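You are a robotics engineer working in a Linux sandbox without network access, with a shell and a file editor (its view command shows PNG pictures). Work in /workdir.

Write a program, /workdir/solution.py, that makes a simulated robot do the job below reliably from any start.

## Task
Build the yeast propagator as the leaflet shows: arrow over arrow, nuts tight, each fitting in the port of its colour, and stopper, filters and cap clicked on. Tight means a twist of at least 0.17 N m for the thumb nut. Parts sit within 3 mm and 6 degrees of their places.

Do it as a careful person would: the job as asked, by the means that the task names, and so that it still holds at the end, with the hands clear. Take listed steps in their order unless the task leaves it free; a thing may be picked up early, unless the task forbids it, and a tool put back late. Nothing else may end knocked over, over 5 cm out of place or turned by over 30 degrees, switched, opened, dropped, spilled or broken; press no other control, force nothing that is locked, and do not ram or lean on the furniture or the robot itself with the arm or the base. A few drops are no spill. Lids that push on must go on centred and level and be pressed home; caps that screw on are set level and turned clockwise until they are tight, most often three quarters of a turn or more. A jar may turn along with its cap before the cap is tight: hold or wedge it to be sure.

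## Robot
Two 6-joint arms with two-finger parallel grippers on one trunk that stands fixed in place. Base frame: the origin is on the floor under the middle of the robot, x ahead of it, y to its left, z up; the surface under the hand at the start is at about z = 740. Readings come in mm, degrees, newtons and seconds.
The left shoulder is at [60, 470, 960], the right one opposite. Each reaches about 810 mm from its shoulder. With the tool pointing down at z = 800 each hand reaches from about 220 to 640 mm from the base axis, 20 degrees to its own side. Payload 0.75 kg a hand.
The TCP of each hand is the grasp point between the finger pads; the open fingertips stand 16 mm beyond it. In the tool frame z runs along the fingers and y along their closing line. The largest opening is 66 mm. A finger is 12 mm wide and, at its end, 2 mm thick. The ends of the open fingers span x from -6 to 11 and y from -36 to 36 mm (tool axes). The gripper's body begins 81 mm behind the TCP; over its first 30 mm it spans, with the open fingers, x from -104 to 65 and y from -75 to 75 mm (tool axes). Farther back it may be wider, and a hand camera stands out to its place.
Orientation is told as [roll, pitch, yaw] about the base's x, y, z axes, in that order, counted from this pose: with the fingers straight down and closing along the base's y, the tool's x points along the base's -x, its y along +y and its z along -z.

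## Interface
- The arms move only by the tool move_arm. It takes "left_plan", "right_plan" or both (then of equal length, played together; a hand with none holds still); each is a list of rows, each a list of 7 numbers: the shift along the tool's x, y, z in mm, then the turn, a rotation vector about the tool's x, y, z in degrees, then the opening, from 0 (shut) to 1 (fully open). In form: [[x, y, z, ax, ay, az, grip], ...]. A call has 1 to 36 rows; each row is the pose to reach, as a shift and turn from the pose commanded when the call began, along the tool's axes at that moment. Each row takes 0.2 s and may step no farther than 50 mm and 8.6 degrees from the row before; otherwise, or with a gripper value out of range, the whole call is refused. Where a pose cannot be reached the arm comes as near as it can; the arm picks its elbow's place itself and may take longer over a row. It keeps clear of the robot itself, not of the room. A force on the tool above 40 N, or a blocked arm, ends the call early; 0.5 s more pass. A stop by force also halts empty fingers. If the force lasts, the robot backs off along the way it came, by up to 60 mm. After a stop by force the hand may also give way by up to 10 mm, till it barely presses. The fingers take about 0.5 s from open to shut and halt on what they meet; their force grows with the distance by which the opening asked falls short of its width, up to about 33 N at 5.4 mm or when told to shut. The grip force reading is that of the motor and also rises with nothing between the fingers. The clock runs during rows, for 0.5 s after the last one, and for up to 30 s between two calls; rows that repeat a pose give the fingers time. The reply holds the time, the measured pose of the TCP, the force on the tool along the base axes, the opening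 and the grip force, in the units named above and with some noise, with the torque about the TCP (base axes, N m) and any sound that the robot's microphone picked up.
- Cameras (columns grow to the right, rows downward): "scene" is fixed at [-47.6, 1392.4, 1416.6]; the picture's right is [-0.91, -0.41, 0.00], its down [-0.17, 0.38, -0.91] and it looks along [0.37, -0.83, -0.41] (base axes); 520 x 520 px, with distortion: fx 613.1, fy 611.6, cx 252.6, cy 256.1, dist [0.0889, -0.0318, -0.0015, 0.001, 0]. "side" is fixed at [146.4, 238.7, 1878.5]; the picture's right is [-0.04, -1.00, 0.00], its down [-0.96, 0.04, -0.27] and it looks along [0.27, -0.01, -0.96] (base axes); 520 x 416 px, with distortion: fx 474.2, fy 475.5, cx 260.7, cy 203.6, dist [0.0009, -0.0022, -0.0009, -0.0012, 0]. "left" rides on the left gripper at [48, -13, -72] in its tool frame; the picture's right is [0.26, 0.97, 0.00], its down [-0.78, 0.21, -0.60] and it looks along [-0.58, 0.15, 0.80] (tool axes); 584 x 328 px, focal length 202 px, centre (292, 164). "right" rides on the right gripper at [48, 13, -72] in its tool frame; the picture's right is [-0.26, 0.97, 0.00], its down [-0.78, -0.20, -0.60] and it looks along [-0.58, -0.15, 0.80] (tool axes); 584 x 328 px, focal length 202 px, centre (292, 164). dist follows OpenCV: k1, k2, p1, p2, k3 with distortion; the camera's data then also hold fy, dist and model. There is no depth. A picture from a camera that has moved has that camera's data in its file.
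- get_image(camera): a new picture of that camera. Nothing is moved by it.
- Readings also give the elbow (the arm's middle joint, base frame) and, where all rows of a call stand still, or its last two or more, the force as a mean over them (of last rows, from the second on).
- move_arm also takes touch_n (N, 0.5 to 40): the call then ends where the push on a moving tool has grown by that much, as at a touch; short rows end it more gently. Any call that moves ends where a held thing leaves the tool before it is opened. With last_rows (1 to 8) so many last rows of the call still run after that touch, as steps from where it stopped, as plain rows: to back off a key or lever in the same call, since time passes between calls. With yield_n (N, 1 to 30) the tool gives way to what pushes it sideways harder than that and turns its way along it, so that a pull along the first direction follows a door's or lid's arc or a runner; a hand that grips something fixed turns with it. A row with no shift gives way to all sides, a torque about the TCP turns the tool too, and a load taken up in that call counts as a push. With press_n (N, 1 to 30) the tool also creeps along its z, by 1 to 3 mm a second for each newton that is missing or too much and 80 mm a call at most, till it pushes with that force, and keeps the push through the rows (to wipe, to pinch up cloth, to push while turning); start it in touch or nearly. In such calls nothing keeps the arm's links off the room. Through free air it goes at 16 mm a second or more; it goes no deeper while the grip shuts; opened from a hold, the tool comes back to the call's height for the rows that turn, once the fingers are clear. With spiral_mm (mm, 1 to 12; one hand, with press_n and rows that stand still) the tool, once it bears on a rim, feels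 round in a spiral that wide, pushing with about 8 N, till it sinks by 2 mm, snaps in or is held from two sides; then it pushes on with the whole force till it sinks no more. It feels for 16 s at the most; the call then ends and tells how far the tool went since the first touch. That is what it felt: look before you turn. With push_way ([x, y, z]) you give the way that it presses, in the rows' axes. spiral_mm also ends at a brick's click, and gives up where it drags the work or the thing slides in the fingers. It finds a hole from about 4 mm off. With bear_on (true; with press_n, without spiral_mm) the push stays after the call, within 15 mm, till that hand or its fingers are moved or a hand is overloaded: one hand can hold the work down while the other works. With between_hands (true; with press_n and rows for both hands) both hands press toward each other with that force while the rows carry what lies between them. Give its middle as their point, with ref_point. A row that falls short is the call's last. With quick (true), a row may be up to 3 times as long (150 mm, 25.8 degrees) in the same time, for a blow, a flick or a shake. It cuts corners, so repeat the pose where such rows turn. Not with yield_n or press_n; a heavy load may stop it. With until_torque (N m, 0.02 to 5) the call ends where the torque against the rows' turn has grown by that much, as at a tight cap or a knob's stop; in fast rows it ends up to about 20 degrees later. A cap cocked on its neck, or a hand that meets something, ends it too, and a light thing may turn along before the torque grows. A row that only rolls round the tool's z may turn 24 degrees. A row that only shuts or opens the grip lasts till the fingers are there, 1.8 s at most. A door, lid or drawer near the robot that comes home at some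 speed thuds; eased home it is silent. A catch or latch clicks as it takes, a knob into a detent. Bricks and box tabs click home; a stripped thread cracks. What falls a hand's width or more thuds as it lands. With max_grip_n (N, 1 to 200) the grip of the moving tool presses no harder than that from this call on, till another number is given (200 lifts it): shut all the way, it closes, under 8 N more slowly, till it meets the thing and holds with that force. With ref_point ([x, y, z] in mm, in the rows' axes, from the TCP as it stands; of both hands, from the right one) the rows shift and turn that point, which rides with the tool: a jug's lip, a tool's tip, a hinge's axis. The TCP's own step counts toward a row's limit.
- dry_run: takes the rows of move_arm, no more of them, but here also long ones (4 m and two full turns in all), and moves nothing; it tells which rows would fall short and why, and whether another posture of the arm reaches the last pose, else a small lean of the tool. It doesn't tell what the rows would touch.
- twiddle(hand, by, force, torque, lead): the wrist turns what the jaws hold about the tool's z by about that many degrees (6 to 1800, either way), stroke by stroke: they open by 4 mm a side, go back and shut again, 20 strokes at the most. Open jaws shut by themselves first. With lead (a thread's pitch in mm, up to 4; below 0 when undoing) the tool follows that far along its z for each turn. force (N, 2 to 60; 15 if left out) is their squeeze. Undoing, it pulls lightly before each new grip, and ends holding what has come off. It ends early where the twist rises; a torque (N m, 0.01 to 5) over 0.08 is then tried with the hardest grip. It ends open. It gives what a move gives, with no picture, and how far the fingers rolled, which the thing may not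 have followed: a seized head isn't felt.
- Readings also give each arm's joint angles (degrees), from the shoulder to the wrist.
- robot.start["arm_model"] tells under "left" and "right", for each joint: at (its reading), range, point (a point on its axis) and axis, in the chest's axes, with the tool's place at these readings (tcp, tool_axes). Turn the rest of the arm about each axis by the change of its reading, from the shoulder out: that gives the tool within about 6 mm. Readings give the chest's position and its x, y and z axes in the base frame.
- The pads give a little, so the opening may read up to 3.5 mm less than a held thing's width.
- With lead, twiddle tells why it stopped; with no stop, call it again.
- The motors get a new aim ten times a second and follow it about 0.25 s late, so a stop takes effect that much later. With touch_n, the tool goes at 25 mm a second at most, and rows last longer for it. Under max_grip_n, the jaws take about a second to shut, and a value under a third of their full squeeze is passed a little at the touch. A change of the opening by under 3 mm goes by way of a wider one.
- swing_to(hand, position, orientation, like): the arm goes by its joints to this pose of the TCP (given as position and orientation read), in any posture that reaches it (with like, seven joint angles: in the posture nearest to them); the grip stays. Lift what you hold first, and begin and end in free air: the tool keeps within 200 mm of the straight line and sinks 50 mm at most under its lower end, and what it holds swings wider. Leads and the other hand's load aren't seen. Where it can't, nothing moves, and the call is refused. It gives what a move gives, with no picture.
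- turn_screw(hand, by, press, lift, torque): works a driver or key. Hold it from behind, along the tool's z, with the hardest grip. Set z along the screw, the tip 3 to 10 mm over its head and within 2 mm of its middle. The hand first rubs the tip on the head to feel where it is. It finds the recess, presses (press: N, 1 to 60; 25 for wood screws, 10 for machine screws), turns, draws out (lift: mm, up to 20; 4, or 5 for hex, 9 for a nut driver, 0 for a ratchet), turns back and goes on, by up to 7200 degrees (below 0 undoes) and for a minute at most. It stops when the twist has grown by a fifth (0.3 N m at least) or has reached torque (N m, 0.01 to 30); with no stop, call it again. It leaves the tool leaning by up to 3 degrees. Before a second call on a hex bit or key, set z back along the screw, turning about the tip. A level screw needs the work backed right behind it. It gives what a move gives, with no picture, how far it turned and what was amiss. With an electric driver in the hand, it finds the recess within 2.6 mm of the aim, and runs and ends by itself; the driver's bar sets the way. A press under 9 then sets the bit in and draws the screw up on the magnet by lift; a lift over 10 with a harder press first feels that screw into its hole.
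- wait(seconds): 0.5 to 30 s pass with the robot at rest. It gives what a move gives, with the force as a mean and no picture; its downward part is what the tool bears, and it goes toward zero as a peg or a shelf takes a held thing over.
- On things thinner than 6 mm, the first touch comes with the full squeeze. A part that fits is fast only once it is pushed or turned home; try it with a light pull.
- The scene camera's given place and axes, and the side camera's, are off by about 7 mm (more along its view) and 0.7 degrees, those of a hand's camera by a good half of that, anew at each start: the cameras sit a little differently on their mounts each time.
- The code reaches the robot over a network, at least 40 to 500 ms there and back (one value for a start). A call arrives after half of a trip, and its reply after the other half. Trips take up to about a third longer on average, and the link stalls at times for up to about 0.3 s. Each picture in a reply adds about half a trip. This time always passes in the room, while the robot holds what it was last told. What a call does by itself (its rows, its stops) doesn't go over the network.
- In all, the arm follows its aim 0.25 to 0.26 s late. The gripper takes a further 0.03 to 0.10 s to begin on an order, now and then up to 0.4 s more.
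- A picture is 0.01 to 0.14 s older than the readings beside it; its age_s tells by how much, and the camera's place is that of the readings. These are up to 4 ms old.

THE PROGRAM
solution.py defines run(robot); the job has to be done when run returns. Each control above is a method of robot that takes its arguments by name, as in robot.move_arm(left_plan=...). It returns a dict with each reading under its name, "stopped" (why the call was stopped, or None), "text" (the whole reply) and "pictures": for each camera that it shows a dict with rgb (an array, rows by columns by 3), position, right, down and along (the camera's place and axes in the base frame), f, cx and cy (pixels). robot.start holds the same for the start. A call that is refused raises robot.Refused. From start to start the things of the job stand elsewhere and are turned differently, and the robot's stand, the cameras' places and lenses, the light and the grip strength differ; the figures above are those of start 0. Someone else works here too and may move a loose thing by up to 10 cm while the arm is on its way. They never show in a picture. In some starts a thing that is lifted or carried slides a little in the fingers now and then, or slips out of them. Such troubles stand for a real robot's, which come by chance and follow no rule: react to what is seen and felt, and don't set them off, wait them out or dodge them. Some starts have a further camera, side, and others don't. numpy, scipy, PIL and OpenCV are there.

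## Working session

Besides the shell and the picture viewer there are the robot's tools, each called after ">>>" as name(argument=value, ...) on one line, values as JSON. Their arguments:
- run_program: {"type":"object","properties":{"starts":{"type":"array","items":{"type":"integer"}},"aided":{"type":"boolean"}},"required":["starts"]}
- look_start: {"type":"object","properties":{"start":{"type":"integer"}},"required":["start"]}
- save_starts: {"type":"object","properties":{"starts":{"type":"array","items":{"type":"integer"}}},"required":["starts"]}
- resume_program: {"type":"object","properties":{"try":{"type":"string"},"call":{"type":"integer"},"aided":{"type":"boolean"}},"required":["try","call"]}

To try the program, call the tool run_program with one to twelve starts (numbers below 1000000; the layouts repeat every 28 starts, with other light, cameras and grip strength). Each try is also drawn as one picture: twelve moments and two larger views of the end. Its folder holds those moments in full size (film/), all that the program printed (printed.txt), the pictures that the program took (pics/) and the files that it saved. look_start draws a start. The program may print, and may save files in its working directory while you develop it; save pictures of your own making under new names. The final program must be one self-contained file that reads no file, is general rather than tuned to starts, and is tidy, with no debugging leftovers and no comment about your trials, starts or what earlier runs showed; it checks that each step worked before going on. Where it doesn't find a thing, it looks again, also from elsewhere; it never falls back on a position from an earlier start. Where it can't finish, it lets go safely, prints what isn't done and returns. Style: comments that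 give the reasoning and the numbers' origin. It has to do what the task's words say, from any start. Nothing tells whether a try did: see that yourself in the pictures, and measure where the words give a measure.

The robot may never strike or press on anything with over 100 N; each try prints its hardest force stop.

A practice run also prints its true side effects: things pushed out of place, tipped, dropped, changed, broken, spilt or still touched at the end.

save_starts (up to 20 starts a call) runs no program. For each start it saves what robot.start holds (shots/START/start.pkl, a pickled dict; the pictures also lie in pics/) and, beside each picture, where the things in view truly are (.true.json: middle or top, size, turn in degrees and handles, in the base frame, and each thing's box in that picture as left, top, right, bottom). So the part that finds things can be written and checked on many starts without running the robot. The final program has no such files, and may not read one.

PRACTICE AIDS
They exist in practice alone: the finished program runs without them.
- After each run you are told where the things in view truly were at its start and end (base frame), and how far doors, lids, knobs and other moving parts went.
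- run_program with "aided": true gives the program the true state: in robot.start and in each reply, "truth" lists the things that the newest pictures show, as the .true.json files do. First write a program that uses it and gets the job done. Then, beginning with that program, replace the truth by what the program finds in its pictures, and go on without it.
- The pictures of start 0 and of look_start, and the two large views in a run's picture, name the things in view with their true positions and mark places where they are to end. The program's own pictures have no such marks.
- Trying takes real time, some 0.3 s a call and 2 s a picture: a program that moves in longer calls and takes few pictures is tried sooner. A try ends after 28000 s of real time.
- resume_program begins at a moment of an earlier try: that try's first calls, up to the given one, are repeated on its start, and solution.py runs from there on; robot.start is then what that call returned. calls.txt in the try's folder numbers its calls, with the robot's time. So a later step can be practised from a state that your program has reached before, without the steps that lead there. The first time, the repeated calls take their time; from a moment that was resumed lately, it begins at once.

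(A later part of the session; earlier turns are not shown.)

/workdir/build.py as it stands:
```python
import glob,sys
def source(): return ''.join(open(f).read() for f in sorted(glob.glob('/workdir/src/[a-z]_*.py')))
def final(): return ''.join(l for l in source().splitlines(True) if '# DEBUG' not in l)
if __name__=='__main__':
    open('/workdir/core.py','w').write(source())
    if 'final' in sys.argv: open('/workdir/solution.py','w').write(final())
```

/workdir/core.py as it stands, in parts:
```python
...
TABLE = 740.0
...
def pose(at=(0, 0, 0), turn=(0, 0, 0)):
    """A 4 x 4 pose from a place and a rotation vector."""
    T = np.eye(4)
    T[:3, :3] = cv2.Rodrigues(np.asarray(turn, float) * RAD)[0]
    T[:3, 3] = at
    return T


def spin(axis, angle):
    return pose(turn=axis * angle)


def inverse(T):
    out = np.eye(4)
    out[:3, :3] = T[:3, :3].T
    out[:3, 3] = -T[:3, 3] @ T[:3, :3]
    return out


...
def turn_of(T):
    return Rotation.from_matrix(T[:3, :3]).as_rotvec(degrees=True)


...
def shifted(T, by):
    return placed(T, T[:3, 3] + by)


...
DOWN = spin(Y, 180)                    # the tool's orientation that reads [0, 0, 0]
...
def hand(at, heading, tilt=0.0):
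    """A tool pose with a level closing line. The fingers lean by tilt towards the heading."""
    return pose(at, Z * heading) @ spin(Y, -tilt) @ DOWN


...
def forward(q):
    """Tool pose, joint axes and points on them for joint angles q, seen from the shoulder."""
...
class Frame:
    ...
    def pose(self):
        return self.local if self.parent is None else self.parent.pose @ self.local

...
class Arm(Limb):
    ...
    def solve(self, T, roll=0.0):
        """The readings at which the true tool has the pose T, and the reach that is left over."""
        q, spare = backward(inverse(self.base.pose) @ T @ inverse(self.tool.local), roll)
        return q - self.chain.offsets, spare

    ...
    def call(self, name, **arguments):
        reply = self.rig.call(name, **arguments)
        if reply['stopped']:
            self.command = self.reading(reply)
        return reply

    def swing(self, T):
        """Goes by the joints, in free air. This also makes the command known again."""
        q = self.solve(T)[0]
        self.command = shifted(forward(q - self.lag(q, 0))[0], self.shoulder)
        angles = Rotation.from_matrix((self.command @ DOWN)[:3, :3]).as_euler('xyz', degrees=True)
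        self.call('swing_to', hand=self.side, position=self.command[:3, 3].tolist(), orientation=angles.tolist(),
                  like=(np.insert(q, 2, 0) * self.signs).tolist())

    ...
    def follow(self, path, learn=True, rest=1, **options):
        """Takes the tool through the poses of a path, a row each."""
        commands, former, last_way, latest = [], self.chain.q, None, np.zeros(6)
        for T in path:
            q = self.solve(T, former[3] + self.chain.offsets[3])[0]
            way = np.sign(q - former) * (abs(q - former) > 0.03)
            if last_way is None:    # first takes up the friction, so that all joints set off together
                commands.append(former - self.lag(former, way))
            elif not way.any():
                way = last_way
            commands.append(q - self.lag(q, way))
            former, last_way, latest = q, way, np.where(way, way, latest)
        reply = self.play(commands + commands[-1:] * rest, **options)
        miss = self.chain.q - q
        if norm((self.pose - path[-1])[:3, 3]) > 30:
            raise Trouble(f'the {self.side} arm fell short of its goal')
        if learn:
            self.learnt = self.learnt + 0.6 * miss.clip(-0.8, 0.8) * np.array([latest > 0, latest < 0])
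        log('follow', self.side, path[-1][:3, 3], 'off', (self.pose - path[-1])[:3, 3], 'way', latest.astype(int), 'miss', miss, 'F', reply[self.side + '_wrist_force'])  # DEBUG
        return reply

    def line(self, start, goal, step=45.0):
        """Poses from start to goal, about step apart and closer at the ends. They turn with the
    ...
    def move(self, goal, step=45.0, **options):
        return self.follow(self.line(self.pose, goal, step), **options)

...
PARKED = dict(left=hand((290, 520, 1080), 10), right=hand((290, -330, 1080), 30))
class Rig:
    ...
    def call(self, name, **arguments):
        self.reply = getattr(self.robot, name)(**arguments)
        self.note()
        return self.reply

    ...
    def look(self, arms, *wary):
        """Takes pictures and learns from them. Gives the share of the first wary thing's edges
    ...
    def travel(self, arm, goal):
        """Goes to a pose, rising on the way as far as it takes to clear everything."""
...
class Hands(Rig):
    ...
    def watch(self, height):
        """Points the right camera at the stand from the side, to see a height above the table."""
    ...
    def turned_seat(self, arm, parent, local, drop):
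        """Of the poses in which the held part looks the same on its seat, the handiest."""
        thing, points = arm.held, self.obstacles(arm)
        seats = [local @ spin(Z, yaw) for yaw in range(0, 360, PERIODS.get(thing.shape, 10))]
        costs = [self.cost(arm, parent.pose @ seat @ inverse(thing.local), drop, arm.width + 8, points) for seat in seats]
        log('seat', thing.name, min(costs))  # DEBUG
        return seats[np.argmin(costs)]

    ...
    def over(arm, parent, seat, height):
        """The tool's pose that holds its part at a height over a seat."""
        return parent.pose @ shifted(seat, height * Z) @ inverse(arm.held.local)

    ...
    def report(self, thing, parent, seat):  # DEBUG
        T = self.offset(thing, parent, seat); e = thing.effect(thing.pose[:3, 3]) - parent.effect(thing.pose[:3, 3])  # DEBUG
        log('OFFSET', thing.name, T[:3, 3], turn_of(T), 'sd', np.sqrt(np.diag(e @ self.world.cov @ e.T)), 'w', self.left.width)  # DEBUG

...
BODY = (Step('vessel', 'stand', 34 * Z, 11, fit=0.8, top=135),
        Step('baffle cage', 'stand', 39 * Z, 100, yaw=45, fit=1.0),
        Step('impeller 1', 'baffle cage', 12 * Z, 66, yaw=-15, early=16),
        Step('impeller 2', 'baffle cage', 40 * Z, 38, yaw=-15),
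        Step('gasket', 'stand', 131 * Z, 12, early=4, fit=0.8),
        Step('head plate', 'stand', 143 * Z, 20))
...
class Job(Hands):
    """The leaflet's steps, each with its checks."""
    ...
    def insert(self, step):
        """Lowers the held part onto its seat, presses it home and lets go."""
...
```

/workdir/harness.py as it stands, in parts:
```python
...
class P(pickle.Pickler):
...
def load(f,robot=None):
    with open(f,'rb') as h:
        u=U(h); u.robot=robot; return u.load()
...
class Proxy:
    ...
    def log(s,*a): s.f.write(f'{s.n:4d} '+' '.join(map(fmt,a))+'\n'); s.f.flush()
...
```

View /workdir/start0/pics/000_side.png

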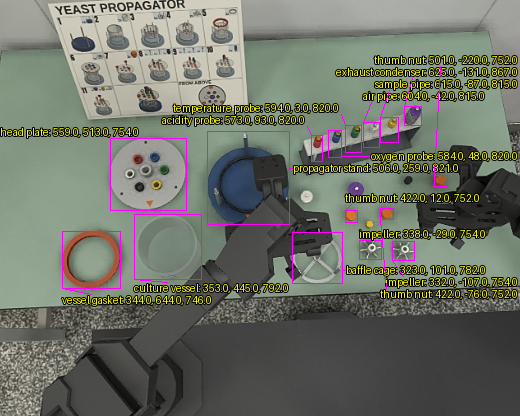

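```bash
cd /workdir && ./lg 021_start8 519 | head -12; ./lg 021_start26 137 | cut -c1-150 | head -50; ./lg 023_start26 | cut -c1-220 | head -30
cat > exp6.py <<'E'
import core as c, numpy as np
from core import *
def main(robot,job):
    job=Job(robot); arm=job.left
    arm.swing(PARKED['left'])
    rng=np.random.default_rng(1)
    for G in (hand((490,200,935),-30,0),hand((500,260,930),-30,18)):
        arm.move(shifted(G,20*Z)); arm.move(G)
        c.log('q',arm.chain.q,arm.solve(G)[1])
        for name,opt in (('plain',{}),('yield',dict(yield_n=30)),('touch',dict(touch_n=40)),('swing',None),('roll',{})):
            offs=[]
            for rep in range(6):
                T=shifted(G,rng.uniform(-2,2,3))
                arm.move(shifted(T,14*Z),learn=False)
                try:
                    if name=='swing':
                        q=arm.solve(T)[0]; way=np.sign(q-arm.chain.q)
                        lag=arm.lag; arm.lag=lambda q,w,lag=lag,way=way: lag(q,way)
                        arm.swing(T); del arm.lag
                    elif name=='roll':
                        p=arm.line(arm.pose,T,3)
                        arm.follow([P@spin(Z,3*(len(p)-1-k)) for k,P in enumerate(p)],learn=False)
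                    else: arm.move(T,3,learn=False,**opt)
                except Exception as e: c.log(repr(e))
                offs.append(np.r_[(arm.pose-T)[:3,3],turn_of(arm.pose@inverse(T))])
            c.log('RES',name,'mean',np.mean(offs,0),'sd',np.std(offs,0))
E
cat > solution.py <<'E'
import sys; sys.path.insert(0,'/workdir')
import harness, exp6
def run(robot): harness.run(robot,exp6.main)
E
python build.py
```

```text
 519 look lr head plate:0.89 nut 3:0.74 impeller 2:0.33
 519 OFFSET nut 3 [-1.13 .17 13.13] [-.04 .17 .15] w 24.0
 520 l off [-.38 -.18 -.31] F [.8 -1.0 1.7]
 522 look lr head plate:0.89 nut 3:0.63 impeller 1:0.34
 522 OFFSET nut 3 [.54 .2 11.81] [.1 -.01 -.11] w 24.0
 523 l off [.54 -.78 5.91] F [-2.8 3.3 7.6]
 523 OFFSET nut 3 [-.38 1.17 5.91] [.56 .3 -.14] w 24.0
 525 look lr nut 3:0.61
 526 l off [-.27 -.2 -.28] F [.7 -1.1 -4.0]
 526 OFFSET nut 3 [.44 .08 17.72] [-.04 -.27 -.11] w 24.0
 526 Traceback (most recent call last):
 File "/workdir/harness.py", line 59, in run
 137 look l stand:0.39 impeller 1:0.81
 137 CHECKPOINT impeller 1 t 224.1 real 173
 137 seat impeller 1 6.03
 137 travel left 935.36 7 9
 138 l off [2.77 .89 -2.54] F [-9.6 7.8 -1.2]
 138 watch 160
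 138 travel right 0 20 50
 139 r off [-3.61 -.84 -1.21] F [-3.4 -5.0 .9]
 141 look lr baffle cage:0.85 impeller 1:0.74
 141 OFFSET impeller 1 [5.38 -.73 88.5] [-.3 -.05 .41] w 16.4
 142 l off [.57 .17 1.35] F [12.9 -9.5 1.1]
 144 look lr baffle cage:0.87 impeller 1:0.83
 144 OFFSET impeller 1 [.79 .42 77.3] [-.1 .05 -.13] w 16.4
 145 l off [-.1 -.91 .35] F [6.9 -4.9 1.4]
 147 look lr baffle cage:0.87 impeller 1:0.8
 147 OFFSET impeller 1 [-.03 -.9 70.73] [-.26 -.26 -.15] w 16.4
 148 l off [-.75 .31 -2.22] F [9.6 -5.7 1.2]
 150 look lr baffle cage:0.87 impeller 1:0.77
 150 OFFSET impeller 1 [-.92 .55 68.6] [.19 .14 .01] w 16.4
 151 l off [-.79 .6 -2.49] F [8.8 -6.6 .7]
 153 look lr baffle cage:0.87 impeller 1:0.79
 153 OFFSET impeller 1 [-.95 .93 68.03] [.18 .23 .] w 16.4
 154 l off [-.72 .55 -3.23] F [11.0 -7.6 -.3]
 156 moved baffle cage .53 .87 [-1.05 1.32 -.] [-.04 -.03 .]
 156 moved baffle cage .87 .88 [-1.04 1.33 .03] [-.06 -.04 .]
 156 look lr baffle cage:0.88 impeller 1:0.74
 156 OFFSET impeller 1 [.34 -.54 66.94] [.25 .06 -.03] w 16.4
 157 l off [-.6 -.32 .24] F [11.6 -7.9 1.0]
 159 look lr baffle cage:0.88 impeller 1:0.78
 159 OFFSET impeller 1 [-.38 -.08 70.54] [.11 -.08 -.03] w 16.4
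 160 l off [.82 -1.15 7.23] F [-.3 .5 .6]
 160 OFFSET impeller 1 [.76 -1.41 65.23] [-.27 -.19 -.04] w 16.4
 162 look lr impeller 1:0.8
 163 l off [-2.17 .89 -2.67] F [5.3 -3.0 -1.9]
 163 OFFSET impeller 1 [-2.24 1.24 73.34] [.08 .4 -.01] w 16.4
 163 Traceback (most recent call last):
 File "/workdir/harness.py", line 59, in run
 try: main(px,job)
 ~~~~^^^^^^^^
 File "/workdir/exp4.py", line 6, in main
 job.build()
 ~~~~~~~~~^^
 File "/workdir/core.py", line 1631, in build
 self.mount(step)
 ~~~~~~~~~~^^^^^^
 File "/workdir/core.py", line 1549, in mount
 self.insert(step)
 ~~~~~~~~~~~^^^^^^
 File "/workdir/core.py", line 1524, in insert
 raise Trouble(f'the {thing.name} does not enter')
 2 l off [-2.8 -3.2 2.] F [-7.0 4.1 -2.0]
 3 l off [. 1. .3] F [.6 -.8 2.2]
 22 q1 .03 [. .02 .02 .01 .06 .07 .09 .1 .22 .22 .35 .36 .36 .37 .33 .34 .51 .51]
 22 others [.08 .07 .08 .22 .36 .4 .41 .41 .39 .39 .39 .41 .41 .4 .41 .43 .47 .51] end [.51 .51 -.11 .18 .11 -.12] [.5 .4 . .2 .1 -.1]
 41 q6 .1 [-. -. .08 .39 .4 .4 .37 .92 .93 .93 .93 .93 1.3 1.3 1.36 1.35 1.54 1.48]
 41 others [.07 .07 .1 .24 .28 .37 .4 .27 .3 .31 .31 .31 .31 .33 .21 .19 .17 .4] end [.1 .06 .03 .12 -.4 1.48] [.1 .1 . .1 -.4 1.5]
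 60 q4 .08 [-. . .1 .51 .51 .51 .51 .51 .92 .91 .91 .91 1.42 1.42 1.42 1.42 1.52 1.52]
 60 others [.05 .14 .18 .25 .2 .19 .22 .26 .32 .25 .24 .23 .18 .18 .18 .21 .31 .34] end [.06 .14 -.34 1.52 .15 .13] [. .1 -.3 1.6 .1 .1]
 79 q5 .08 [. -.02 -.09 -.02 -.02 -.04 .05 .01 .11 .09 .07 .56 .56 .57 .57 .89 .89 1.02]
 79 others [. .01 .29 .51 .51 .55 .53 .59 .66 .93 .95 .75 .75 .76 .76 .78 .79 .74] end [-.04 -.05 .74 .04 1.02 -.09] [. -.1 .8 . 1. .]
 98 q3 .08 [.1 .49 .55 .77 .76 .78 .85 .75 .96 1.03 1.07 1.46 1.51 1.48 1.41 1.42 1.68 1.76]
 98 others [.03 .05 .15 .13 .03 .06 .1 .06 .06 .11 .14 .24 .29 .19 .06 .08 .19 .26] end [-.03 . 1.76 .04 -.26 -.06] [. .1 1.7 . -.2 .]
 117 q2 .04 [. -.01 -.02 .03 .03 .03 .01 .09 .58 .64 .57 .57 .71 .71 .78 .71 .69 .71]
 117 others [.04 .08 .12 .08 .29 .37 .43 .35 .4 .44 .32 .32 .41 .41 .34 .12 .2 .16] end [-. .71 .16 .03 .02 -.01] [. .8 .2 . .1 .]
 119 rows 1 back [.18 1.9 .83 .25 .1 .13] fwd [.2 .06 .68 -.12 -.28 -.24]
 121 rows 1 back [.18 1.31 2.11 .17 -.8 .22] fwd [.05 .34 -.04 .05 .17 -.38]
 123 rows 1 back [.46 2.12 .42 .01 .28 .54] fwd [.23 .33 -. -.11 .32 -.18]
 125 rows 1 back [.39 2.09 .47 .2 .14 .45] fwd [.23 -.17 .9 .2 -.19 -.15]
 127 rows 1 back [.31 1.53 1.69 .39 -.51 .34] fwd [.6 -.03 .95 .28 -.5 .29]
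 129 rows 1 back [.33 1.54 1.79 .29 -.73 .36] fwd [.18 .15 .82 .2 -.52 -.22]
 131 rows 8 back [-.11 2.22 .93 .23 -.43 -.07] fwd [.05 .18 .02 -.02 .15 -.18]
 133 rows 8 back [.07 1.78 .81 .15 .13 .14] fwd [.03 .48 -.32 -.03 .5 -.28]
 135 rows 8 back [.13 2.02 .67 .28 .02 .29] fwd [.3 .05 .08 -.19 .32 -.01]
 137 rows 8 back [.24 1.59 1.11 .18 -.19 .3] fwd [.23 .22 -.04 .09 .06 -.12]
 139 rows 8 back [.13 2.11 .52 .16 .18 .2] fwd [.04 .08 .05 .08 .12 -.2]
 141 rows 8 back [.4 1.24 1.86 .31 -.49 .53] fwd [.19 .42 -.09 -.09 .41 -.02]
 141 END t 134.8 real 59
```

>>> resume_program(try="023_start26", call=1)

```text
start 26: the program ran to its end; ended at 2 s after 0 calls; force stops 0; side effects: none; picture: runs/024_start26/film.png
truly, at the start (base frame, mm): propagator stand middle [530.0, 141.0, 821.0], turned -82.0 degrees; culture vessel middle [331.0, 211.0, 792.0], turned -90.0 degrees; baffle cage middle [327.0, -7.0, 782.0], turned -90.0 degrees; impeller middle [301.0, -124.0, 754.0], turned -67.0 degrees; impeller middle [283.0, -229.0, 754.0], turned -88.0 degrees; vessel gasket middle [327.0, 448.0, 746.0], turned -95.0 degrees; head plate middle [553.0, 405.0, 754.0], turned -96.0 degrees; acidity probe middle [679.0, -50.0, 820.0], turned -112.0 degrees; oxygen probe middle [662.0, -93.0, 820.0], turned -112.0 degrees; temperature probe middle [645.0, -135.0, 820.0], turned -112.0 degrees; air pipe middle [628.0, -178.0, 815.0], turned -112.0 degrees; sample pipe middle [611.0, -221.0, 815.0], turned -112.0 degrees; exhaust condenser middle [594.0, -264.0, 867.0], turned -112.0 degrees; thumb nut middle [378.0, -114.0, 752.0], turned 3.0 degrees; thumb nut middle [514.0, -166.0, 752.0], turned -26.0 degrees; thumb nut middle [400.0,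 -229.0, 752.0], turned -35.0 degrees
truly, at the end (base frame, mm): propagator stand middle [530.0, 141.0, 821.0], turned -82.0 degrees; culture vessel middle [331.0, 211.0, 792.0], turned -90.0 degrees; baffle cage middle [327.0, -7.0, 782.0], turned -90.0 degrees; impeller middle [301.0, -124.0, 754.0], turned -67.0 degrees; impeller middle [283.0, -229.0, 754.0], turned -88.0 degrees; vessel gasket middle [327.0, 448.0, 746.0], turned -95.0 degrees; head plate middle [553.0, 405.0, 754.0], turned -96.0 degrees; acidity probe middle [679.0, -50.0, 820.0], turned -112.0 degrees; oxygen probe middle [662.0, -93.0, 820.0], turned -112.0 degrees; temperature probe middle [645.0, -135.0, 820.0], turned -112.0 degrees; air pipe middle [628.0, -178.0, 815.0], turned -112.0 degrees; sample pipe middle [611.0, -221.0, 815.0], turned -112.0 degrees; exhaust condenser middle [594.0, -264.0, 867.0], turned -112.0 degrees; thumb nut middle [378.0, -114.0, 752.0], turned 3.0 degrees; thumb nut middle [514.0, -166.0, 752.0], turned -26.0 degrees; thumb nut middle [400.0, -229.0, 752.0], turned -35.0 degrees
                                                 ~~~~~~~~~~~~~~~~~^^^^^^
KeyError: 'left'
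```

>>> resume_program(try="023_start26", call=0)

```text
refused: call: 1 to 141 in that try
```

```bash
cd /workdir && ./lg 025 | grep -v ' off ' | cut -c1-200 | head -40
```

```text
ls: cannot access '/workdir/runs/025*/': No such file or directory
awk: fatal: cannot open file `log.txt' for reading: No such file or directory
```

```bash
cd /workdir && sed -i "s/    job=Job(robot); arm=job.left/    robot.start=robot.get_image(camera='left'); robot.start['pictures'].update(robot.get_image(camera='right')['pictures']); import pickle; s0=pickle.load(open('\/workdir\/shots\/26\/start.pkl','rb')); robot.start=dict(s0,**robot.start)\n    job=Job(robot); arm=job.left/" exp6.py && ls shots/26 && head -8 exp6.py
```

```text
pics
start.pkl
import core as c, numpy as np
from core import *
def main(robot,job):
    robot.start=robot.get_image(camera='left'); robot.start['pictures'].update(robot.get_image(camera='right')['pictures']); import pickle; s0=pickle.load(open('/workdir/shots/26/start.pkl','rb')); robot.start=dict(s0,**robot.start)
    job=Job(robot); arm=job.left
    arm.swing(PARKED['left'])
    rng=np.random.default_rng(1)
    for G in (hand((490,200,935),-30,0),hand((500,260,930),-30,18)):
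```

>>> resume_program(try="023_start26", call=1)

```text
start 26: the program ran to its end; ended at 221 s after 127 calls; force stops 0; side effects: none; picture: runs/025_start26/film.png
truly, at the start (base frame, mm): propagator stand middle [530.0, 141.0, 821.0], turned -82.0 degrees; culture vessel middle [331.0, 211.0, 792.0], turned -90.0 degrees; baffle cage middle [327.0, -7.0, 782.0], turned -90.0 degrees; impeller middle [301.0, -124.0, 754.0], turned -67.0 degrees; impeller middle [283.0, -229.0, 754.0], turned -88.0 degrees; vessel gasket middle [327.0, 448.0, 746.0], turned -95.0 degrees; head plate middle [553.0, 405.0, 754.0], turned -96.0 degrees; acidity probe middle [679.0, -50.0, 820.0], turned -112.0 degrees; oxygen probe middle [662.0, -93.0, 820.0], turned -112.0 degrees; temperature probe middle [645.0, -135.0, 820.0], turned -112.0 degrees; air pipe middle [628.0, -178.0, 815.0], turned -112.0 degrees; sample pipe middle [611.0, -221.0, 815.0], turned -112.0 degrees; exhaust condenser middle [594.0, -264.0, 867.0], turned -112.0 degrees; thumb nut middle [378.0, -114.0, 752.0], turned 3.0 degrees; thumb nut middle [514.0, -166.0, 752.0], turned -26.0 degrees; thumb nut middle [400.0, -229.0, 752.0], turned -35.0 degrees
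truly, at the end (base frame, mm): propagator stand middle [530.0, 141.0, 821.0], turned -82.0 degrees; culture vessel middle [331.0, 211.0, 792.0], turned -90.0 degrees; baffle cage middle [327.0, -7.0, 782.0], turned -90.0 degrees; impeller middle [301.0, -124.0, 754.0], turned -67.0 degrees; impeller middle [283.0, -229.0, 754.0], turned -88.0 degrees; vessel gasket middle [327.0, 448.0, 746.0], turned -95.0 degrees; head plate middle [553.0, 405.0, 754.0], turned -96.0 degrees; acidity probe middle [679.0, -50.0, 820.0], turned -112.0 degrees; oxygen probe middle [662.0, -93.0, 820.0], turned -112.0 degrees; temperature probe middle [645.0, -135.0, 820.0], turned -112.0 degrees; air pipe middle [628.0, -178.0, 815.0], turned -112.0 degrees; sample pipe middle [611.0, -221.0, 815.0], turned -112.0 degrees; exhaust condenser middle [594.0, -264.0, 867.0], turned -112.0 degrees; thumb nut middle [378.0, -114.0, 752.0], turned 3.0 degrees; thumb nut middle [514.0, -166.0, 752.0], turned -26.0 degrees; thumb nut middle [400.0, -229.0, 752.0], turned -35.0 degrees
```

```bash
cd /workdir && ./lg 025 | grep -v ' off ' | cut -c1-200 | head -40
```

```text
 5 q [-32.12 32.65 66.17 .09 81.59 -2.13] 68.87
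 17 RES plain mean [.22 .55 -2.29 .02 .03 .12]
 29 RES yield mean [-1.61 1.56 .31 -.03 .02 .02]
 41 RES touch mean [-1.86 1.5 1.49 -.04 . .13]
 53 RES swing mean [.75 .19 -1.13 -.19 -.14 .03]
 65 RES roll mean [.93 .29 -1.75 -.16 -.12 -.07]
 67 q [-24.75 17.13 94.69 -2.2 50.27 6.3] 150.77
 79 RES plain mean [.46 .13 -.81 .12 .08 -.16]
 91 RES yield mean [-1.76 2.18 -2.48 .19 .27 -.09]
 103 RES touch mean [-2.02 4.57 -1.77 .04 .07 -.02]
 115 RES swing mean [.66 -.36 -.05 -.06 .09 .]
 127 RES roll mean [.49 -.26 -1.25 .19 .1 -.31]
 127 END t 220.8 real 98
```

```bash
cd /workdir && grep RES runs/025*/log.txt; grep -E "^ +(1[89]|2[0-9]|8[0-9]|9[01]) " runs/025*/log.txt | cut -c1-200 | head -30
```

```text
  17 RES plain mean [ 0.22  0.55 -2.29  0.02  0.03  0.12] sd [0.68 0.33 1.11 0.16 0.19 0.07]
  29 RES yield mean [-1.61  1.56  0.31 -0.03  0.02  0.02] sd [0.56 0.58 0.97 0.13 0.11 0.04]
  41 RES touch mean [-1.86  1.5   1.49 -0.04  0.    0.13] sd [0.61 0.2  0.65 0.07 0.17 0.05]
  53 RES swing mean [ 0.75  0.19 -1.13 -0.19 -0.14  0.03] sd [0.32 0.54 0.32 0.1  0.1  0.07]
  65 RES roll mean [ 0.93  0.29 -1.75 -0.16 -0.12 -0.07] sd [0.35 0.61 1.73 0.12 0.15 0.17]
  79 RES plain mean [ 0.46  0.13 -0.81  0.12  0.08 -0.16] sd [0.62 0.57 0.53 0.11 0.09 0.06]
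  91 RES yield mean [-1.76  2.18 -2.48  0.19  0.27 -0.09] sd [1.32 1.85 0.92 0.12 0.11 0.19]
 103 RES touch mean [-2.02  4.57 -1.77  0.04  0.07 -0.02] sd [0.67 0.76 0.97 0.12 0.21 0.11]
 115 RES swing mean [ 0.66 -0.36 -0.05 -0.06  0.09  0.  ] sd [0.22 0.49 0.25 0.06 0.11 0.11]
 127 RES roll mean [ 0.49 -0.26 -1.25  0.19  0.1  -0.31] sd [0.6  0.4  0.62 0.07 0.09 0.1 ]
  18 follow left [488.81 199.05 950.  ] off [-0.61  0.55  3.4 ] way [-1 -1 -1  0  1  1] miss [ 0.05 -0.68  0.51 -0.08 -0.33  0.16] F [3.90 -3.00 -2.60]
  19 follow left [488.81 199.05 936.  ] off [-1.31  0.65 -0.2 ] way [ 0  1  1  0 -1  0] miss [ 0.06 -0.48  0.86 -0.19 -0.59  0.09] F [0.70 -0.30 2.10]
  20 follow left [489.12 199.94 950.92] off [-2.22  3.06 -7.22] way [ 1  0 -1  1  1  0] miss [ 0.13 -0.12  1.59  0.08 -0.87  0.12] F [0.60 -0.60 -2.40]
  21 follow left [489.12 199.94 936.92] off [-1.82  2.56 -1.62] way [-1  1  1  0 -1 -1] miss [ 0.14 -0.51  1.19 -0.   -0.58  0.14] F [0.40 -1.90 2.40]
  22 follow left [491.85 200.9  949.16] off [-2.15  1.2   0.74] way [ 1  1 -1  0  1  1] miss [-0.01 -0.51  0.73 -0.   -0.12 -0.01] F [-7.00 4.10 -2.30]
  23 follow left [491.85 200.9  935.16] off [-2.15  1.3   1.04] way [ 0  1  1  0 -1  0] miss [-0.   -0.6   0.83  0.   -0.23 -0.  ] F [0.90 -1.10 1.40]
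  24 follow left [489.11 198.64 950.88] off [-0.01  1.66  3.02] way [-1 -1 -1  0  1 -1] miss [ 0.15 -0.53  0.31  0.01 -0.09  0.15] F [1.40 -0.20 -3.80]
  25 follow left [489.11 198.64 936.88] off [-0.61  1.66  0.92] way [ 0  1  1  0 -1  0] miss [ 0.12 -0.5   0.68  0.01 -0.38  0.12] F [0.80 -0.70 1.60]
  26 follow left [490.06 198.46 949.49] off [-1.76  1.94 -2.39] way [-1  1 -1  0  1 -1] miss [ 0.08 -0.36  1.07 -0.01 -0.51  0.08] F [-4.90 2.80 -1.90]
  27 follow left [490.06 198.46 935.49] off [-2.26  1.84  0.61] way [ 0  1  1  0 -1  0] miss [ 0.04 -0.6   0.9  -0.   -0.21  0.04] F [0.90 -0.50 2.30]
  28 follow left [491.11 200.45 950.67] off [-1.81  2.05 -2.77] way [ 1  1 -1  0  1  1] miss [ 0.1  -0.05  0.62 -0.02  0.03 -0.  ] F [-4.20 2.50 -2.40]
  29 follow left [491.11 200.45 936.67] off [-1.51  1.35  1.13] way [ 0  1  1  0 -1  0] miss [ 0.04 -0.33  0.35 -0.01  0.18 -0.06] F [1.50 0.20 2.10]
  29 RES yield mean [-1.61  1.56  0.31 -0.03  0.02  0.02] sd [0.56 0.58 0.97 0.13 0.11 0.04]
  80 follow left [501.98 258.97 943.03] off [-0.08 -0.47  1.47] way [ 1 -1 -1 -1  1 -1] miss [-0.08 -0.23  0.11  0.07 -0.19 -0.31] F [0.10 -0.90 -3.50]
  81 follow left [501.98 258.97 929.03] off [ 0.62 -0.67 -0.93] way [ 0  1  1  0 -1  1] miss [-0.05  0.26 -0.24  0.02  0.07 -0.34] F [1.60 -0.80 2.30]
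  82 follow left [498.29 259.03 945.05] off [-0.39  1.37  0.45] way [-1 -1 -1  1  1  0] miss [ 0.1  -0.36  0.51  0.08 -0.46 -0.05] F [0.40 0.00 -3.20]
  83 follow left [498.29 259.03 931.05] off [-0.59  1.17 -1.65] way [ 0  1  1  0 -1  0] miss [ 0.05  0.03  0.25  0.13 -0.09 -0.02] F [0.10 -0.80 1.90]
  84 follow left [500.79 258.51 943.5 ] off [-2.69  0.89  1.5 ] way [ 0 -1 -1 -1  1  0] miss [ 0.02 -0.8   0.99 -0.19 -0.57  0.14] F [0.00 -0.50 -2.60]
  85 follow left [500.79 258.51 929.5 ] off [-2.99  1.49 -3.5 ] way [ 0  1  1  0 -1  0] miss [ 0.06 -0.13  0.84 -0.16 -0.29  0.27] F [-1.00 0.70 1.40]
  86 follow left [499.68 260.66 943.82] off [-1.78  1.54 -0.32] way [ 1 -1 -1  1  1 -1] miss [ 0.09 -0.44  0.74 -0.05 -0.4   0.41] F [0.20 0.30 -3.30]
  87 follow left [499.68 260.66 929.82] off [-2.78  2.14 -3.32] way [ 0  1  1  0 -1 -1] miss [ 0.08 -0.12  0.75  0.03 -0.14  0.36] F [-0.60 0.70 1.50]
  88 follow left [500.35 261.36 944.91] off [-1.55  3.14  1.49] way [ 1 -1 -1  0  1 -1] miss [ 0.3  -0.79  0.96 -0.13 -0.57  0.56] F [1.10 -0.30 -3.60]
  89 follow left [500.35 261.36 930.91] off [-2.35  4.04 -2.51] way [-1  1  1  0 -1 -1] miss [ 0.33 -0.3   0.88 -0.04 -0.18  0.54] F [-0.60 0.70 1.40]
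  90 follow left [499.46 259.79 943.47] off [-1.46  6.01  0.83] way [-1 -1 -1  1  1 -1] miss [ 0.67 -0.89  1.23 -0.3  -0.61  1.11] F [0.80 0.50 -3.50]
  91 follow left [499.46 259.79 929.47] off [-2.46  4.91 -2.97] way [-1  1  1  1 -1 -1] miss [ 0.44 -0.34  1.04 -0.13 -0.29  0.81] F [-2.10 2.10 1.50]
  91 RES yield mean [-1.76  2.18 -2.48  0.19  0.27 -0.09] sd [1.32 1.85 0.92 0.12 0.11 0.19]
```

```bash
cd /workdir && python - <<'E'
import pickle
cs=pickle.load(open('runs/025_start26/calls.pkl','rb'))
for a,b in zip(cs[40:50],cs[41:51]): print(b[0],b[1],round(b[3]['t']-a[3]['t'],2),round(b[3]['real']-a[3]['real'],2))
print(cs[44][3]['text'])
E
cat > exp7.py <<'E'
import core as c, numpy as np
from core import *
def fine(arm,T,gain=.8,learn=True):
    q=arm.solve(T)[0]; way=np.sign(q-arm.chain.q)*(abs(q-arm.chain.q)>.02)
    lag=arm.lag; arm.lag=lambda q,w: lag(q,way)
    try: arm.swing(T)
    finally: del arm.lag
    miss=arm.chain.q-q
    if learn: arm.learnt=arm.learnt+gain*miss.clip(-.8,.8)*np.array([way>0,way<0])
    c.log('fine off',(arm.pose-T)[:3,3],'way',way.astype(int),'miss',miss,'F',arm.rig.reply[arm.side+'_wrist_force'],'t',arm.rig.reply['t'])
def main(robot,job):
    job.reply=robot.start
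    step=BODY[2]
    arm, thing, parent = job.left, job.parts[step.name], job.parts[step.onto]
    seat = job.turned_seat(arm, parent, shifted(step.seat, step.early * Z), step.drop); seat = shifted(seat, -step.early * Z)
    job.travel(arm, job.over(arm, parent, seat, step.mouth + 25))
    job.watch(max(150, (parent.pose @ seat)[2, 3] + step.mouth + 10 - TABLE))
    c.log('spare',arm.solve(arm.pose)[1])
    job.look(job.both,thing,parent)
    for h in (15,8,8,8,8,3,3,3):
        fine(arm,job.over(arm,parent,seat,step.mouth+h))
    job.look(job.both,thing,parent); job.report(thing,parent,seat)
    for h in (3,3,-3,-8,-20,-35):
        fine(arm,job.over(arm,parent,seat,step.mouth+h),learn=h>0); job.report(thing,parent,seat)
    job.look(job.both,thing,parent); job.report(thing,parent,seat)
E
cat > solution.py <<'E'
import sys; sys.path.insert(0,'/workdir')
import harness, exp7
def run(robot): harness.run(robot,exp7.main,('021_start26',137))
E
```

```text
42 move_arm 1.2 0.75
43 swing_to 0.9 0.37
44 move_arm 1.3 0.54
45 swing_to 0.9 0.36
46 move_arm 1.2 0.45
47 swing_to 0.9 0.71
48 move_arm 1.2 0.47
49 swing_to 0.8 0.36
50 move_arm 1.3 0.48
51 swing_to 0.8 0.38
t: 78.4
left_position: [492.3, 201.6, 933.8]
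left_orientation: [-0.2, -0.3, -30.0]
left_wrist_force: [2.1, -1.2, 1.7]
left_wrist_torque: [0.09, 0.08, -0.01]
left_grip_width: 66.1
left_grasp_force: 0.1
left_joint angles: [31.8, 32.5, 0.0, 66.5, 0.2, 80.7, 1.7]
left_elbow: [240.7, 359.7, 1179.2]
right_position: [297.9, -189.9, 1108.6]
right_orientation: [-0.5, 0.4, 0.2]
right_wrist_force: [-0.5, -0.1, 0.7]
right_wrist_torque: [0.0, 0.0, 0.0]
right_grip_width: 65.9
right_grasp_force: 0.1
right_joint angles: [49.7, 2.9, 0.0, 77.2, 0.0, 100.6, 49.4]
right_elbow: [108.6, -412.0, 1256.3]
chest position: [0.1, 0.0, 960.0]
chest axes: [[1.0, 0.0, 0.0], [0.0, 1.0, 0.0], [0.0, 0.0, 1.0]]
```

>>> resume_program(try="021_start26", call=137)

```text
start 26: the program ran to its end; ended at 249 s after 22 calls; force stops 0; side effects: yp impeller1 is still touched; yp impeller1 does not stay where it was left; picture: runs/026_start26/film.png
truly, at the start (base frame, mm): propagator stand middle [530.0, 141.0, 821.0], turned -82.0 degrees; culture vessel middle [331.0, 211.0, 792.0], turned -90.0 degrees; baffle cage middle [327.0, -7.0, 782.0], turned -90.0 degrees; impeller middle [301.0, -124.0, 754.0], turned -67.0 degrees; impeller middle [283.0, -229.0, 754.0], turned -88.0 degrees; vessel gasket middle [327.0, 448.0, 746.0], turned -95.0 degrees; head plate middle [553.0, 405.0, 754.0], turned -96.0 degrees; acidity probe middle [679.0, -50.0, 820.0], turned -112.0 degrees; oxygen probe middle [662.0, -93.0, 820.0], turned -112.0 degrees; temperature probe middle [645.0, -135.0, 820.0], turned -112.0 degrees; air pipe middle [628.0, -178.0, 815.0], turned -112.0 degrees; sample pipe middle [611.0, -221.0, 815.0], turned -112.0 degrees; exhaust condenser middle [594.0, -264.0, 867.0], turned -112.0 degrees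; thumb nut middle [378.0, -114.0, 752.0], turned 3.0 degrees; thumb nut middle [514.0, -166.0, 752.0], turned -26.0 degrees; thumb nut middle [400.0, -229.0, 752.0], turned -35.0 degrees
truly, at the end (base frame, mm): propagator stand middle [530.0, 141.0, 821.0], turned -82.0 degrees; culture vessel middle [530.0, 140.0, 826.0], turned -102.0 degrees; baffle cage middle [531.0, 139.0, 821.0], turned -82.0 degrees; impeller middle [301.0, -124.0, 754.0], turned -67.0 degrees; impeller middle [531.0, 138.0, 841.0], turned 68.0 degrees; vessel gasket middle [327.0, 448.0, 746.0], turned -95.0 degrees; head plate middle [553.0, 405.0, 754.0], turned -96.0 degrees; acidity probe middle [679.0, -50.0, 820.0], turned -112.0 degrees; oxygen probe middle [662.0, -93.0, 820.0], turned -112.0 degrees; temperature probe middle [645.0, -135.0, 820.0], turned -112.0 degrees; air pipe middle [628.0, -178.0, 815.0], turned -112.0 degrees; sample pipe middle [611.0, -221.0, 815.0], turned -112.0 degrees; exhaust condenser middle [594.0, -264.0, 867.0], turned -112.0 degrees; thumb nut middle [378.0, -114.0, 752.0], turned 3.0 degrees; thumb nut middle [514.0, -166.0, 752.0], turned -26.0 degrees; thumb nut middle [400.0, -229.0, 752.0], turned -35.0 degrees
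```

```bash
cd /workdir && M=1 ./lg 026 | cut -c1-200 | head -50
```

```text
 137 seat impeller 1 6.03
 137 travel left 935.36 7 9
 138 l off [3.17 .59 -2.14] way [1 1 -1 -1 -1 -1] miss [.24 1.23 -1.94 -.05 .69 -.26] F [-9.4 7.6 -2.2]
 138 watch 160
 138 travel right 0 20 50
 139 r off [-4.32 -.72 -1.19] way [1 1 -1 1 -1 -1] miss [.33 -.42 .82 -.32 -.21 .38] F [-3.9 -3.6 .8]
 139 spare 7.09
 141 look lr baffle cage:0.87 impeller 1:0.77
 142 fine off [.91 -.54 .98] way [-1 -1 1 1 -1 1] miss [-.03 .14 -.44 .12 .05 -.15] F [11.8 -8.8 -.4] t 237.1
 143 fine off [-.35 -.91 -.01] way [1 -1 1 -1 -1 1] miss [-.06 -.17 .33 -.09 -.35 -.07] F [13.2 -8.9 .8] t 237.9
 144 fine off [-.86 .99 .88] way [1 1 -1 1 1 1] miss [.03 -.16 .14 .02 .28 .02] F [-10.2 7.5 -1.5] t 238.8
 145 fine off [.93 -.51 .22] way [-1 1 -1 0 -1 0] miss [.03 -.1 .16 -.04 -.43 .02] F [2.2 -1.3 1.0] t 239.6
 146 fine off [.73 -.71 .12] way [-1 1 -1 1 1 0] miss [-.03 .06 -.13 .04 -.18 -.04] F [1.4 -1.5 1.0] t 240.4
 147 fine off [-1.19 .4 .99] way [1 -1 1 -1 -1 1] miss [-.03 .02 -.22 -. .56 -.04] F [12.2 -7.9 .5] t 241.3
 148 fine off [-.21 1.22 -3.18] way [1 0 1 0 -1 1] miss [.11 -.14 .87 -.05 -.6 .11] F [3.9 -2.6 -.9] t 242.1
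 149 fine off [-.02 1.02 -.07] way [-1 1 -1 1 1 -1] miss [.07 .14 -.26 .02 .38 .07] F [-10.5 6.8 -2.2] t 242.9
 151 look lr baffle cage:0.87 impeller 1:0.8
 151 OFFSET impeller 1 [.14 1.3 68.72] [.02 .2 -.07] w 16.4
 152 fine off [-.75 -.54 -.57] way [-1 1 -1 1 -1 -1] miss [-.03 .02 .08 -.16 .01 -.01] F [2.3 -1.7 .7] t 244.2
 152 OFFSET impeller 1 [-.92 -.45 68.44] [-.05 .18 -.02] w 16.4
 153 fine off [-1.26 .06 .73] way [1 0 -1 1 0 0] miss [-.04 -.13 .11 -.09 .24 -.01] F [-5.7 2.7 -3.1] t 245.1
 153 OFFSET impeller 1 [-1.35 .29 69.74] [.09 .22 -.02] w 16.4
 154 fine off [.63 -.03 3.46] way [1 1 1 1 -1 0] miss [-.03 .17 -.98 .18 .79 -.] F [-2.1 1.7 1.4] t 245.9
 154 OFFSET impeller 1 [.7 -.06 66.46] [.11 -.14 -.03] w 16.4
 155 fine off [-.01 -.32 3.18] way [1 -1 1 -1 -1 0] miss [.02 .04 -.68 -.13 .64 .06] F [6.9 -5.6 -1.2] t 246.8
 155 OFFSET impeller 1 [-.1 -.36 61.18] [-.09 .09 -.03] w 16.4
 156 fine off [.33 .21 4.62] way [-1 1 1 1 -1 -1] miss [.04 -.14 -.61 -.01 .68 .09] F [.6 -.4 2.6] t 247.7
 156 OFFSET impeller 1 [.38 .13 50.62] [-.05 -.04 -.05] w 16.4
 157 fine off [.76 -.47 5.27] way [-1 1 1 0 -1 -1] miss [-.04 -.17 -.67 .13 .61 -.09] F [1.1 .0 .8] t 248.5
 157 OFFSET impeller 1 [.84 -.61 36.27] [-.06 -.26 .03] w 16.4
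 159 look lr baffle cage:0.85 impeller 1:0.73
 159 OFFSET impeller 1 [.61 .03 35.96] [-.06 -.26 .01] w 16.4
 159 END t 248.5 real 23
```

```bash
cd /workdir && cat > exp7.py <<'E'
import core as c, numpy as np
from core import *
def hop(arm,q):
    arm.command = shifted(forward(q)[0], arm.shoulder)
    angles = Rotation.from_matrix((arm.command @ DOWN)[:3, :3]).as_euler('xyz', degrees=True)
    arm.call('swing_to', hand=arm.side, position=arm.command[:3, 3].tolist(), orientation=angles.tolist(), like=(np.insert(q, 2, 0) * arm.signs).tolist())
def runup(arm,T,least,rise):
    q=arm.solve(T)[0]; d=q-arm.solve(shifted(T,rise*Z))[0]
    way=np.where(d<0,-1,1); way[[0,3,5]]=1,-np.sign(q[4]),1
    return q,way*np.maximum(abs(d),least),way
def approach(arm,T,least,rise,gain):
    q,d,way=runup(arm,T,least,rise)
    hop(arm,q-d-arm.lag(q-d,np.sign(q-d-arm.chain.q))); top=(arm.pose-T)[:3,3]
    hop(arm,q-arm.lag(q,way))
    miss=arm.chain.q-q
    arm.learnt=arm.learnt+gain*miss.clip(-.8,.8)*np.array([way>0,way<0])
    return (arm.pose-T)[:3,3],miss,d,top
def main(robot,job):
    job.reply=robot.start; arm=job.left; rng=np.random.default_rng(0)
    step=BODY[2]
    thing, parent = job.parts[step.name], job.parts[step.onto]
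    seat = job.turned_seat(arm, parent, shifted(step.seat, step.early * Z), step.drop); seat = shifted(seat, -step.early * Z)
    job.travel(arm, job.over(arm, parent, seat, step.mouth + 25))
    G0=job.over(arm, parent, seat, step.mouth + 16)
    for G in (G0,hand((490,200,935),-30,0),hand((500,260,950),-60,18)):
      arm.move(shifted(G,10*Z))
      for least,rise in ((np.array([.5,.5,.5,1.2,1.2,1.2]),10),(np.array([1,1,1,2.5,2.5,2.5]),18)):
        R=[];D=[]
        for rep in range(8):
            T=shifted(G,rng.uniform(-1.5,1.5,3))
            off,miss,d,top=approach(arm,T,least,rise,.8 if rep<2 else 0)
            if rep<3: c.log(rep,'off',off,'miss',miss)
            if rep>1:
                R.append(np.r_[off,miss])
                T2=shifted(T,-7*Z); q2=arm.solve(T2)[0]; dq=q2-arm.chain.q
                way=np.sign(dq)*(abs(dq)>.25)
                hop(arm,q2-arm.lag(q2,way)); D.append((arm.pose-T2)[:3,3])
        c.log('RES d',d,'top',top); c.log('   mean',np.mean(R,0),'std',np.std(R,0)); c.log('   down mean',np.mean(D,0),'std',np.std(D,0))
E
```

```text
(no output)
```

>>> resume_program(try="021_start26", call=137)

```text
start 26: the program ran to its end; ended at 357 s after 136 calls; force stops 0; side effects: yp impeller1 is still touched; picture: runs/027_start26/film.png
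truly, at the start (base frame, mm): propagator stand middle [530.0, 141.0, 821.0], turned -82.0 degrees; culture vessel middle [331.0, 211.0, 792.0], turned -90.0 degrees; baffle cage middle [327.0, -7.0, 782.0], turned -90.0 degrees; impeller middle [301.0, -124.0, 754.0], turned -67.0 degrees; impeller middle [283.0, -229.0, 754.0], turned -88.0 degrees; vessel gasket middle [327.0, 448.0, 746.0], turned -95.0 degrees; head plate middle [553.0, 405.0, 754.0], turned -96.0 degrees; acidity probe middle [679.0, -50.0, 820.0], turned -112.0 degrees; oxygen probe middle [662.0, -93.0, 820.0], turned -112.0 degrees; temperature probe middle [645.0, -135.0, 820.0], turned -112.0 degrees; air pipe middle [628.0, -178.0, 815.0], turned -112.0 degrees; sample pipe middle [611.0, -221.0, 815.0], turned -112.0 degrees; exhaust condenser middle [594.0, -264.0, 867.0], turned -112.0 degrees; thumb nut middle [378.0, -114.0, 752.0], turned 3.0 degrees; thumb nut middle [514.0, -166.0, 752.0], turned -26.0 degrees; thumb nut middle [400.0, -229.0, 752.0], turned -35.0 degrees
truly, at the end (base frame, mm): propagator stand middle [530.0, 141.0, 821.0], turned -82.0 degrees; culture vessel middle [530.0, 140.0, 826.0], turned -102.0 degrees; baffle cage middle [530.0, 139.0, 821.0], turned -82.0 degrees; impeller middle [301.0, -124.0, 754.0], turned -67.0 degrees; impeller middle [500.0, 257.0, 924.0], turned -60.0 degrees; vessel gasket middle [327.0, 448.0, 746.0], turned -95.0 degrees; head plate middle [553.0, 405.0, 754.0], turned -96.0 degrees; acidity probe middle [679.0, -50.0, 820.0], turned -112.0 degrees; oxygen probe middle [662.0, -93.0, 820.0], turned -112.0 degrees; temperature probe middle [645.0, -135.0, 820.0], turned -112.0 degrees; air pipe middle [628.0, -178.0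, 815.0], turned -112.0 degrees; sample pipe middle [611.0, -221.0, 815.0], turned -112.0 degrees; exhaust condenser middle [594.0, -264.0, 867.0], turned -112.0 degrees; thumb nut middle [378.0, -114.0, 752.0], turned 3.0 degrees; thumb nut middle [514.0, -166.0, 752.0], turned -26.0 degrees; thumb nut middle [400.0, -229.0, 752.0], turned -35.0 degrees
```

```bash
cd /workdir && M=1 ./lg 027 | grep -v ' l off' | cut -c1-200 | head -50
```

```text
 137 seat impeller 1 6.03
 137 travel left 935.36 7 9
 141 0 off [.74 -.8 5.34] miss [.06 -.14 -.75 -.23 .42 .06]
 143 1 off [-.61 .18 -1.3] miss [-.06 .07 .12 .13 .04 .08]
 145 2 off [.52 -.48 4.74] miss [-.11 -.31 -.3 .28 .16 -.07]
 161 RES d [.5 -.5 2.51 -1.2 -2.2 1.2] top [-1.24 1.28 4.7]
 161 mean [.11 -.17 -.77 -.08 .01 .13 .22 -.18 -.14] std [.31 .28 2.81 .04 .24 .39 .08 .29 .09]
 161 down mean [-.01 .03 -1.78] std [.35 .33 1.7]
 163 0 off [.61 .36 -2.15] miss [.02 .5 -.56 .12 .28 -.05]
 165 1 off [-.19 .56 -1.61] miss [.03 .25 -.18 . .23 -.14]
 167 2 off [-.12 -.15 -.16] miss [-. .14 -.24 -.05 .19 .02]
 183 RES d [1. -1.15 5.69 -2.5 -4.54 2.5] top [-1.22 .05 18.73]
 183 mean [.23 -.05 -.1 -.03 -.12 .26 .11 -.27 .03] std [.3 .31 .31 .03 .33 .59 .1 .44 .07]
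 183 down mean [-.34 -.45 -.57] std [.17 .3 1.2]
 186 0 off [.45 -.39 3.13] miss [.01 -.56 .35 -.06 -.53 .21]
 188 1 off [-.61 -.62 .07] miss [-.13 .24 -.42 .1 .54 -.47]
 190 2 off [.2 .26 .33] miss [-.01 -.27 .4 .13 -.47 .15]
 206 RES d [.5 .5 1.38 -1.2 -1.7 1.2] top [-1.22 1.09 10.48]
 206 mean [.15 -.05 .46 -.03 -.12 .11 .09 -.17 .09] std [.22 .29 .16 .04 .13 .24 .05 .25 .15]
 206 down mean [.28 .03 .46] std [.18 .24 .7]
 208 0 off [.38 .15 .78] miss [-.01 -.16 .12 .13 -.2 .15]
 210 1 off [-.07 .55 -.33] miss [.05 .14 -.17 .01 .29 -.08]
 212 2 off [.56 .24 .1] miss [.09 -.04 .04 -.08 -.15 .18]
 228 RES d [1. 1. 2.58 -2.5 -3.1 2.5] top [-1.19 .29 21.63]
 228 mean [.12 .11 .16 .03 -.16 .24 -.03 -.29 .06] std [.32 .17 .3 .06 .19 .28 .1 .24 .1]
 228 down mean [.18 .12 .12] std [.31 .29 .69]
 231 0 off [-.42 -.94 2.16] miss [-.23 -.23 -.08 .34 .08 -.25]
 233 1 off [-.04 .16 .61] miss [.08 .11 -.31 -.12 .49 .1]
 235 2 off [.01 .25 .03] miss [.12 -.25 .48 -.37 -.61 .46]
 251 RES d [.5 .54 1.17 -1.2 -1.67 1.2] top [-2.57 .42 6.22]
 251 mean [.17 .1 -. .05 -.15 .29 -.14 -.42 .19] std [.35 .3 .16 .07 .08 .18 .23 .22 .24]
 251 down mean [.3 .42 -.47] std [.27 .38 .31]
 253 0 off [.6 -. .12] miss [.01 .09 -.17 .05 .07 -.02]
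 255 1 off [.14 .02 .3] miss [.02 -.11 .15 -.07 -.23 .18]
 257 2 off [.06 .32 .05] miss [.04 -. -.01 -. .04 -.14]
 273 RES d [1. 1. 2.17 -2.5 -3.01 2.5] top [-3.54 -.66 14.8]
 273 mean [-.14 .63 -.26 .09 -.08 .18 -.09 -.13 .07] std [.21 .28 .18 .06 .07 .14 .12 .16 .16]
 273 down mean [-.27 .4 -.66] std [.18 .42 .12]
 273 END t 356.5 real 98
```

```bash
cd /workdir && cat show.py | head -40; python show.py 021_start8 433 435 441 513; ./lg 021_start1 68 | head -12;  ./lg 021_start3 42 | head
```

```text
"""show.py run call[,call..] [crop:thing] : snapshots with the model drawn over them"""
import sys,glob,harness,numpy as np,cv2
import core as c
from tools import sheet
from dv import crop
def get(run,n,study=True):
    f=glob.glob(f'runs/{run}*/snap/{n:04d}.pkl'); k=-1
    if not f: f=glob.glob(f'runs/{run}*/snap/{n+1:04d}.pkl'); k=0
    rig,x=harness.load(f[0]); vs,wary=x if isinstance(x,tuple) else ([x],())
    for v in vs: v.__dict__.pop('image',None)
    if study: rig.shares=c.study(vs,wary)
    return rig,vs[k]
def overlay(v,s=1.5,gain=130,box=None,dots=True):
    im=(v.balanced(0.2)[...,::-1]*gain).clip(0,255).astype(np.uint8); im=cv2.resize(im,None,fx=s,fy=s,interpolation=cv2.INTER_CUBIC)
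    for t in v.world.things if dots else []:
        if len(t.shape.edges) and c.carry(c.inverse(v.arm.camera.pose),t.middle)[2]>-t.shape.size:
            for p in v.edge_points(t,t.pose,v.arm.camera.pose)[0]: cv2.circle(im,tuple(np.round(((p+.5)*s-.5)*16).astype(int)),12,(0,255,255) if t.parent not in [a.tool for a in v.world.arms] else (255,0,255),-1,cv2.LINE_AA,4)
    if box: im=im[int(box[1]*s):int(box[3]*s),int(box[0]*s):int(box[2]*s)]
    return im
if __name__=='__main__':
    run=sys.argv[1]; ns=[int(x) for x in sys.argv[2].split(',')]; o=dict(a.split('=') for a in sys.argv[3:]); ims=[]; lab=[]
    for n in ns:
        rig,v=get(run,n,int(o.get('study',1)))
        for dots in {'0':[0],'1':[1],'2':[0,1]}[o.get('dots','1')]:
            if 'crop' in o: ims.append(crop(v,rig.parts[o['crop']],int(o.get('size',380)),things=v.world.things,dots=dots,rad=float(o.get('rad',0)) or None,pad=float(o.get('pad',1.15))))
            else: ims.append(overlay(v,float(o.get('s',1.3)),box=eval(o.get('box','None')),dots=dots))
            lab.append(f'{n} {v.arm.side}')
    sheet(ims,'v/a.png',int(o.get('cols',4 if 'crop' in o else 2)),1,lab)
 68 look lr vessel:0.75
 68 OFFSET vessel [-.81 .01 -.06] [.7 .26 .] w 16.6
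 68 CHECKPOINT vessel t 121.9 real 99
 68 travel right 0 20 50
 69 r off [-1.82 -.88 .09] F [3.4 2.6 1.1]
 69 choose left baffle cage [1.79 2.86]
 69 travel left 936.0 19 25
 70 l off [-.11 -1.05 .15] F [.9 -.3 2.7]
 71 moved stand .34 .97 [3.37 3.19 -.] [. . -.]
 71 look l baffle cage:0.11
 71 Traceback (most recent call last):
 File "/workdir/harness.py", line 59, in run
 42 r off [-.1 .3 -.1] F [4.6 1.9 2.2]
 42 locate head plate [[1.13 .85]]
 42 locate stand [[.89 .85] [.89 .85] [.89 .85]]
 42 locate gasket [[.8 .93]]
 42 locate rack [[.78 .77] [.58 .77]]
 42 locate baffle cage [[1.06 .89]]
 42 locate vessel [[.19 .61] [.13 .61] [.12 .31] [.12 .6]]
 42 locate nut 1 [[.94 .87] [.94 .9] [.91 .96]]
 42 locate nut 2 [[.94 .87] [.94 .91]]
 42 locate nut 3 [[.94 .86]]Traceback (most recent call last):
  File "/workdir/show.py", line 21, in <module>
    run=sys.argv[1]; ns=[int(x) for x in sys.argv[2].split(',')]; o=dict(a.split('=') for a in sys.argv[3:]); ims=[]; lab=[]
                                                                    ~~~~^^^^^^^^^^^^^^^^^^^^^^^^^^^^^^^^^^^^
ValueError: dictionary update sequence element #0 has length 1; 2 is required
```

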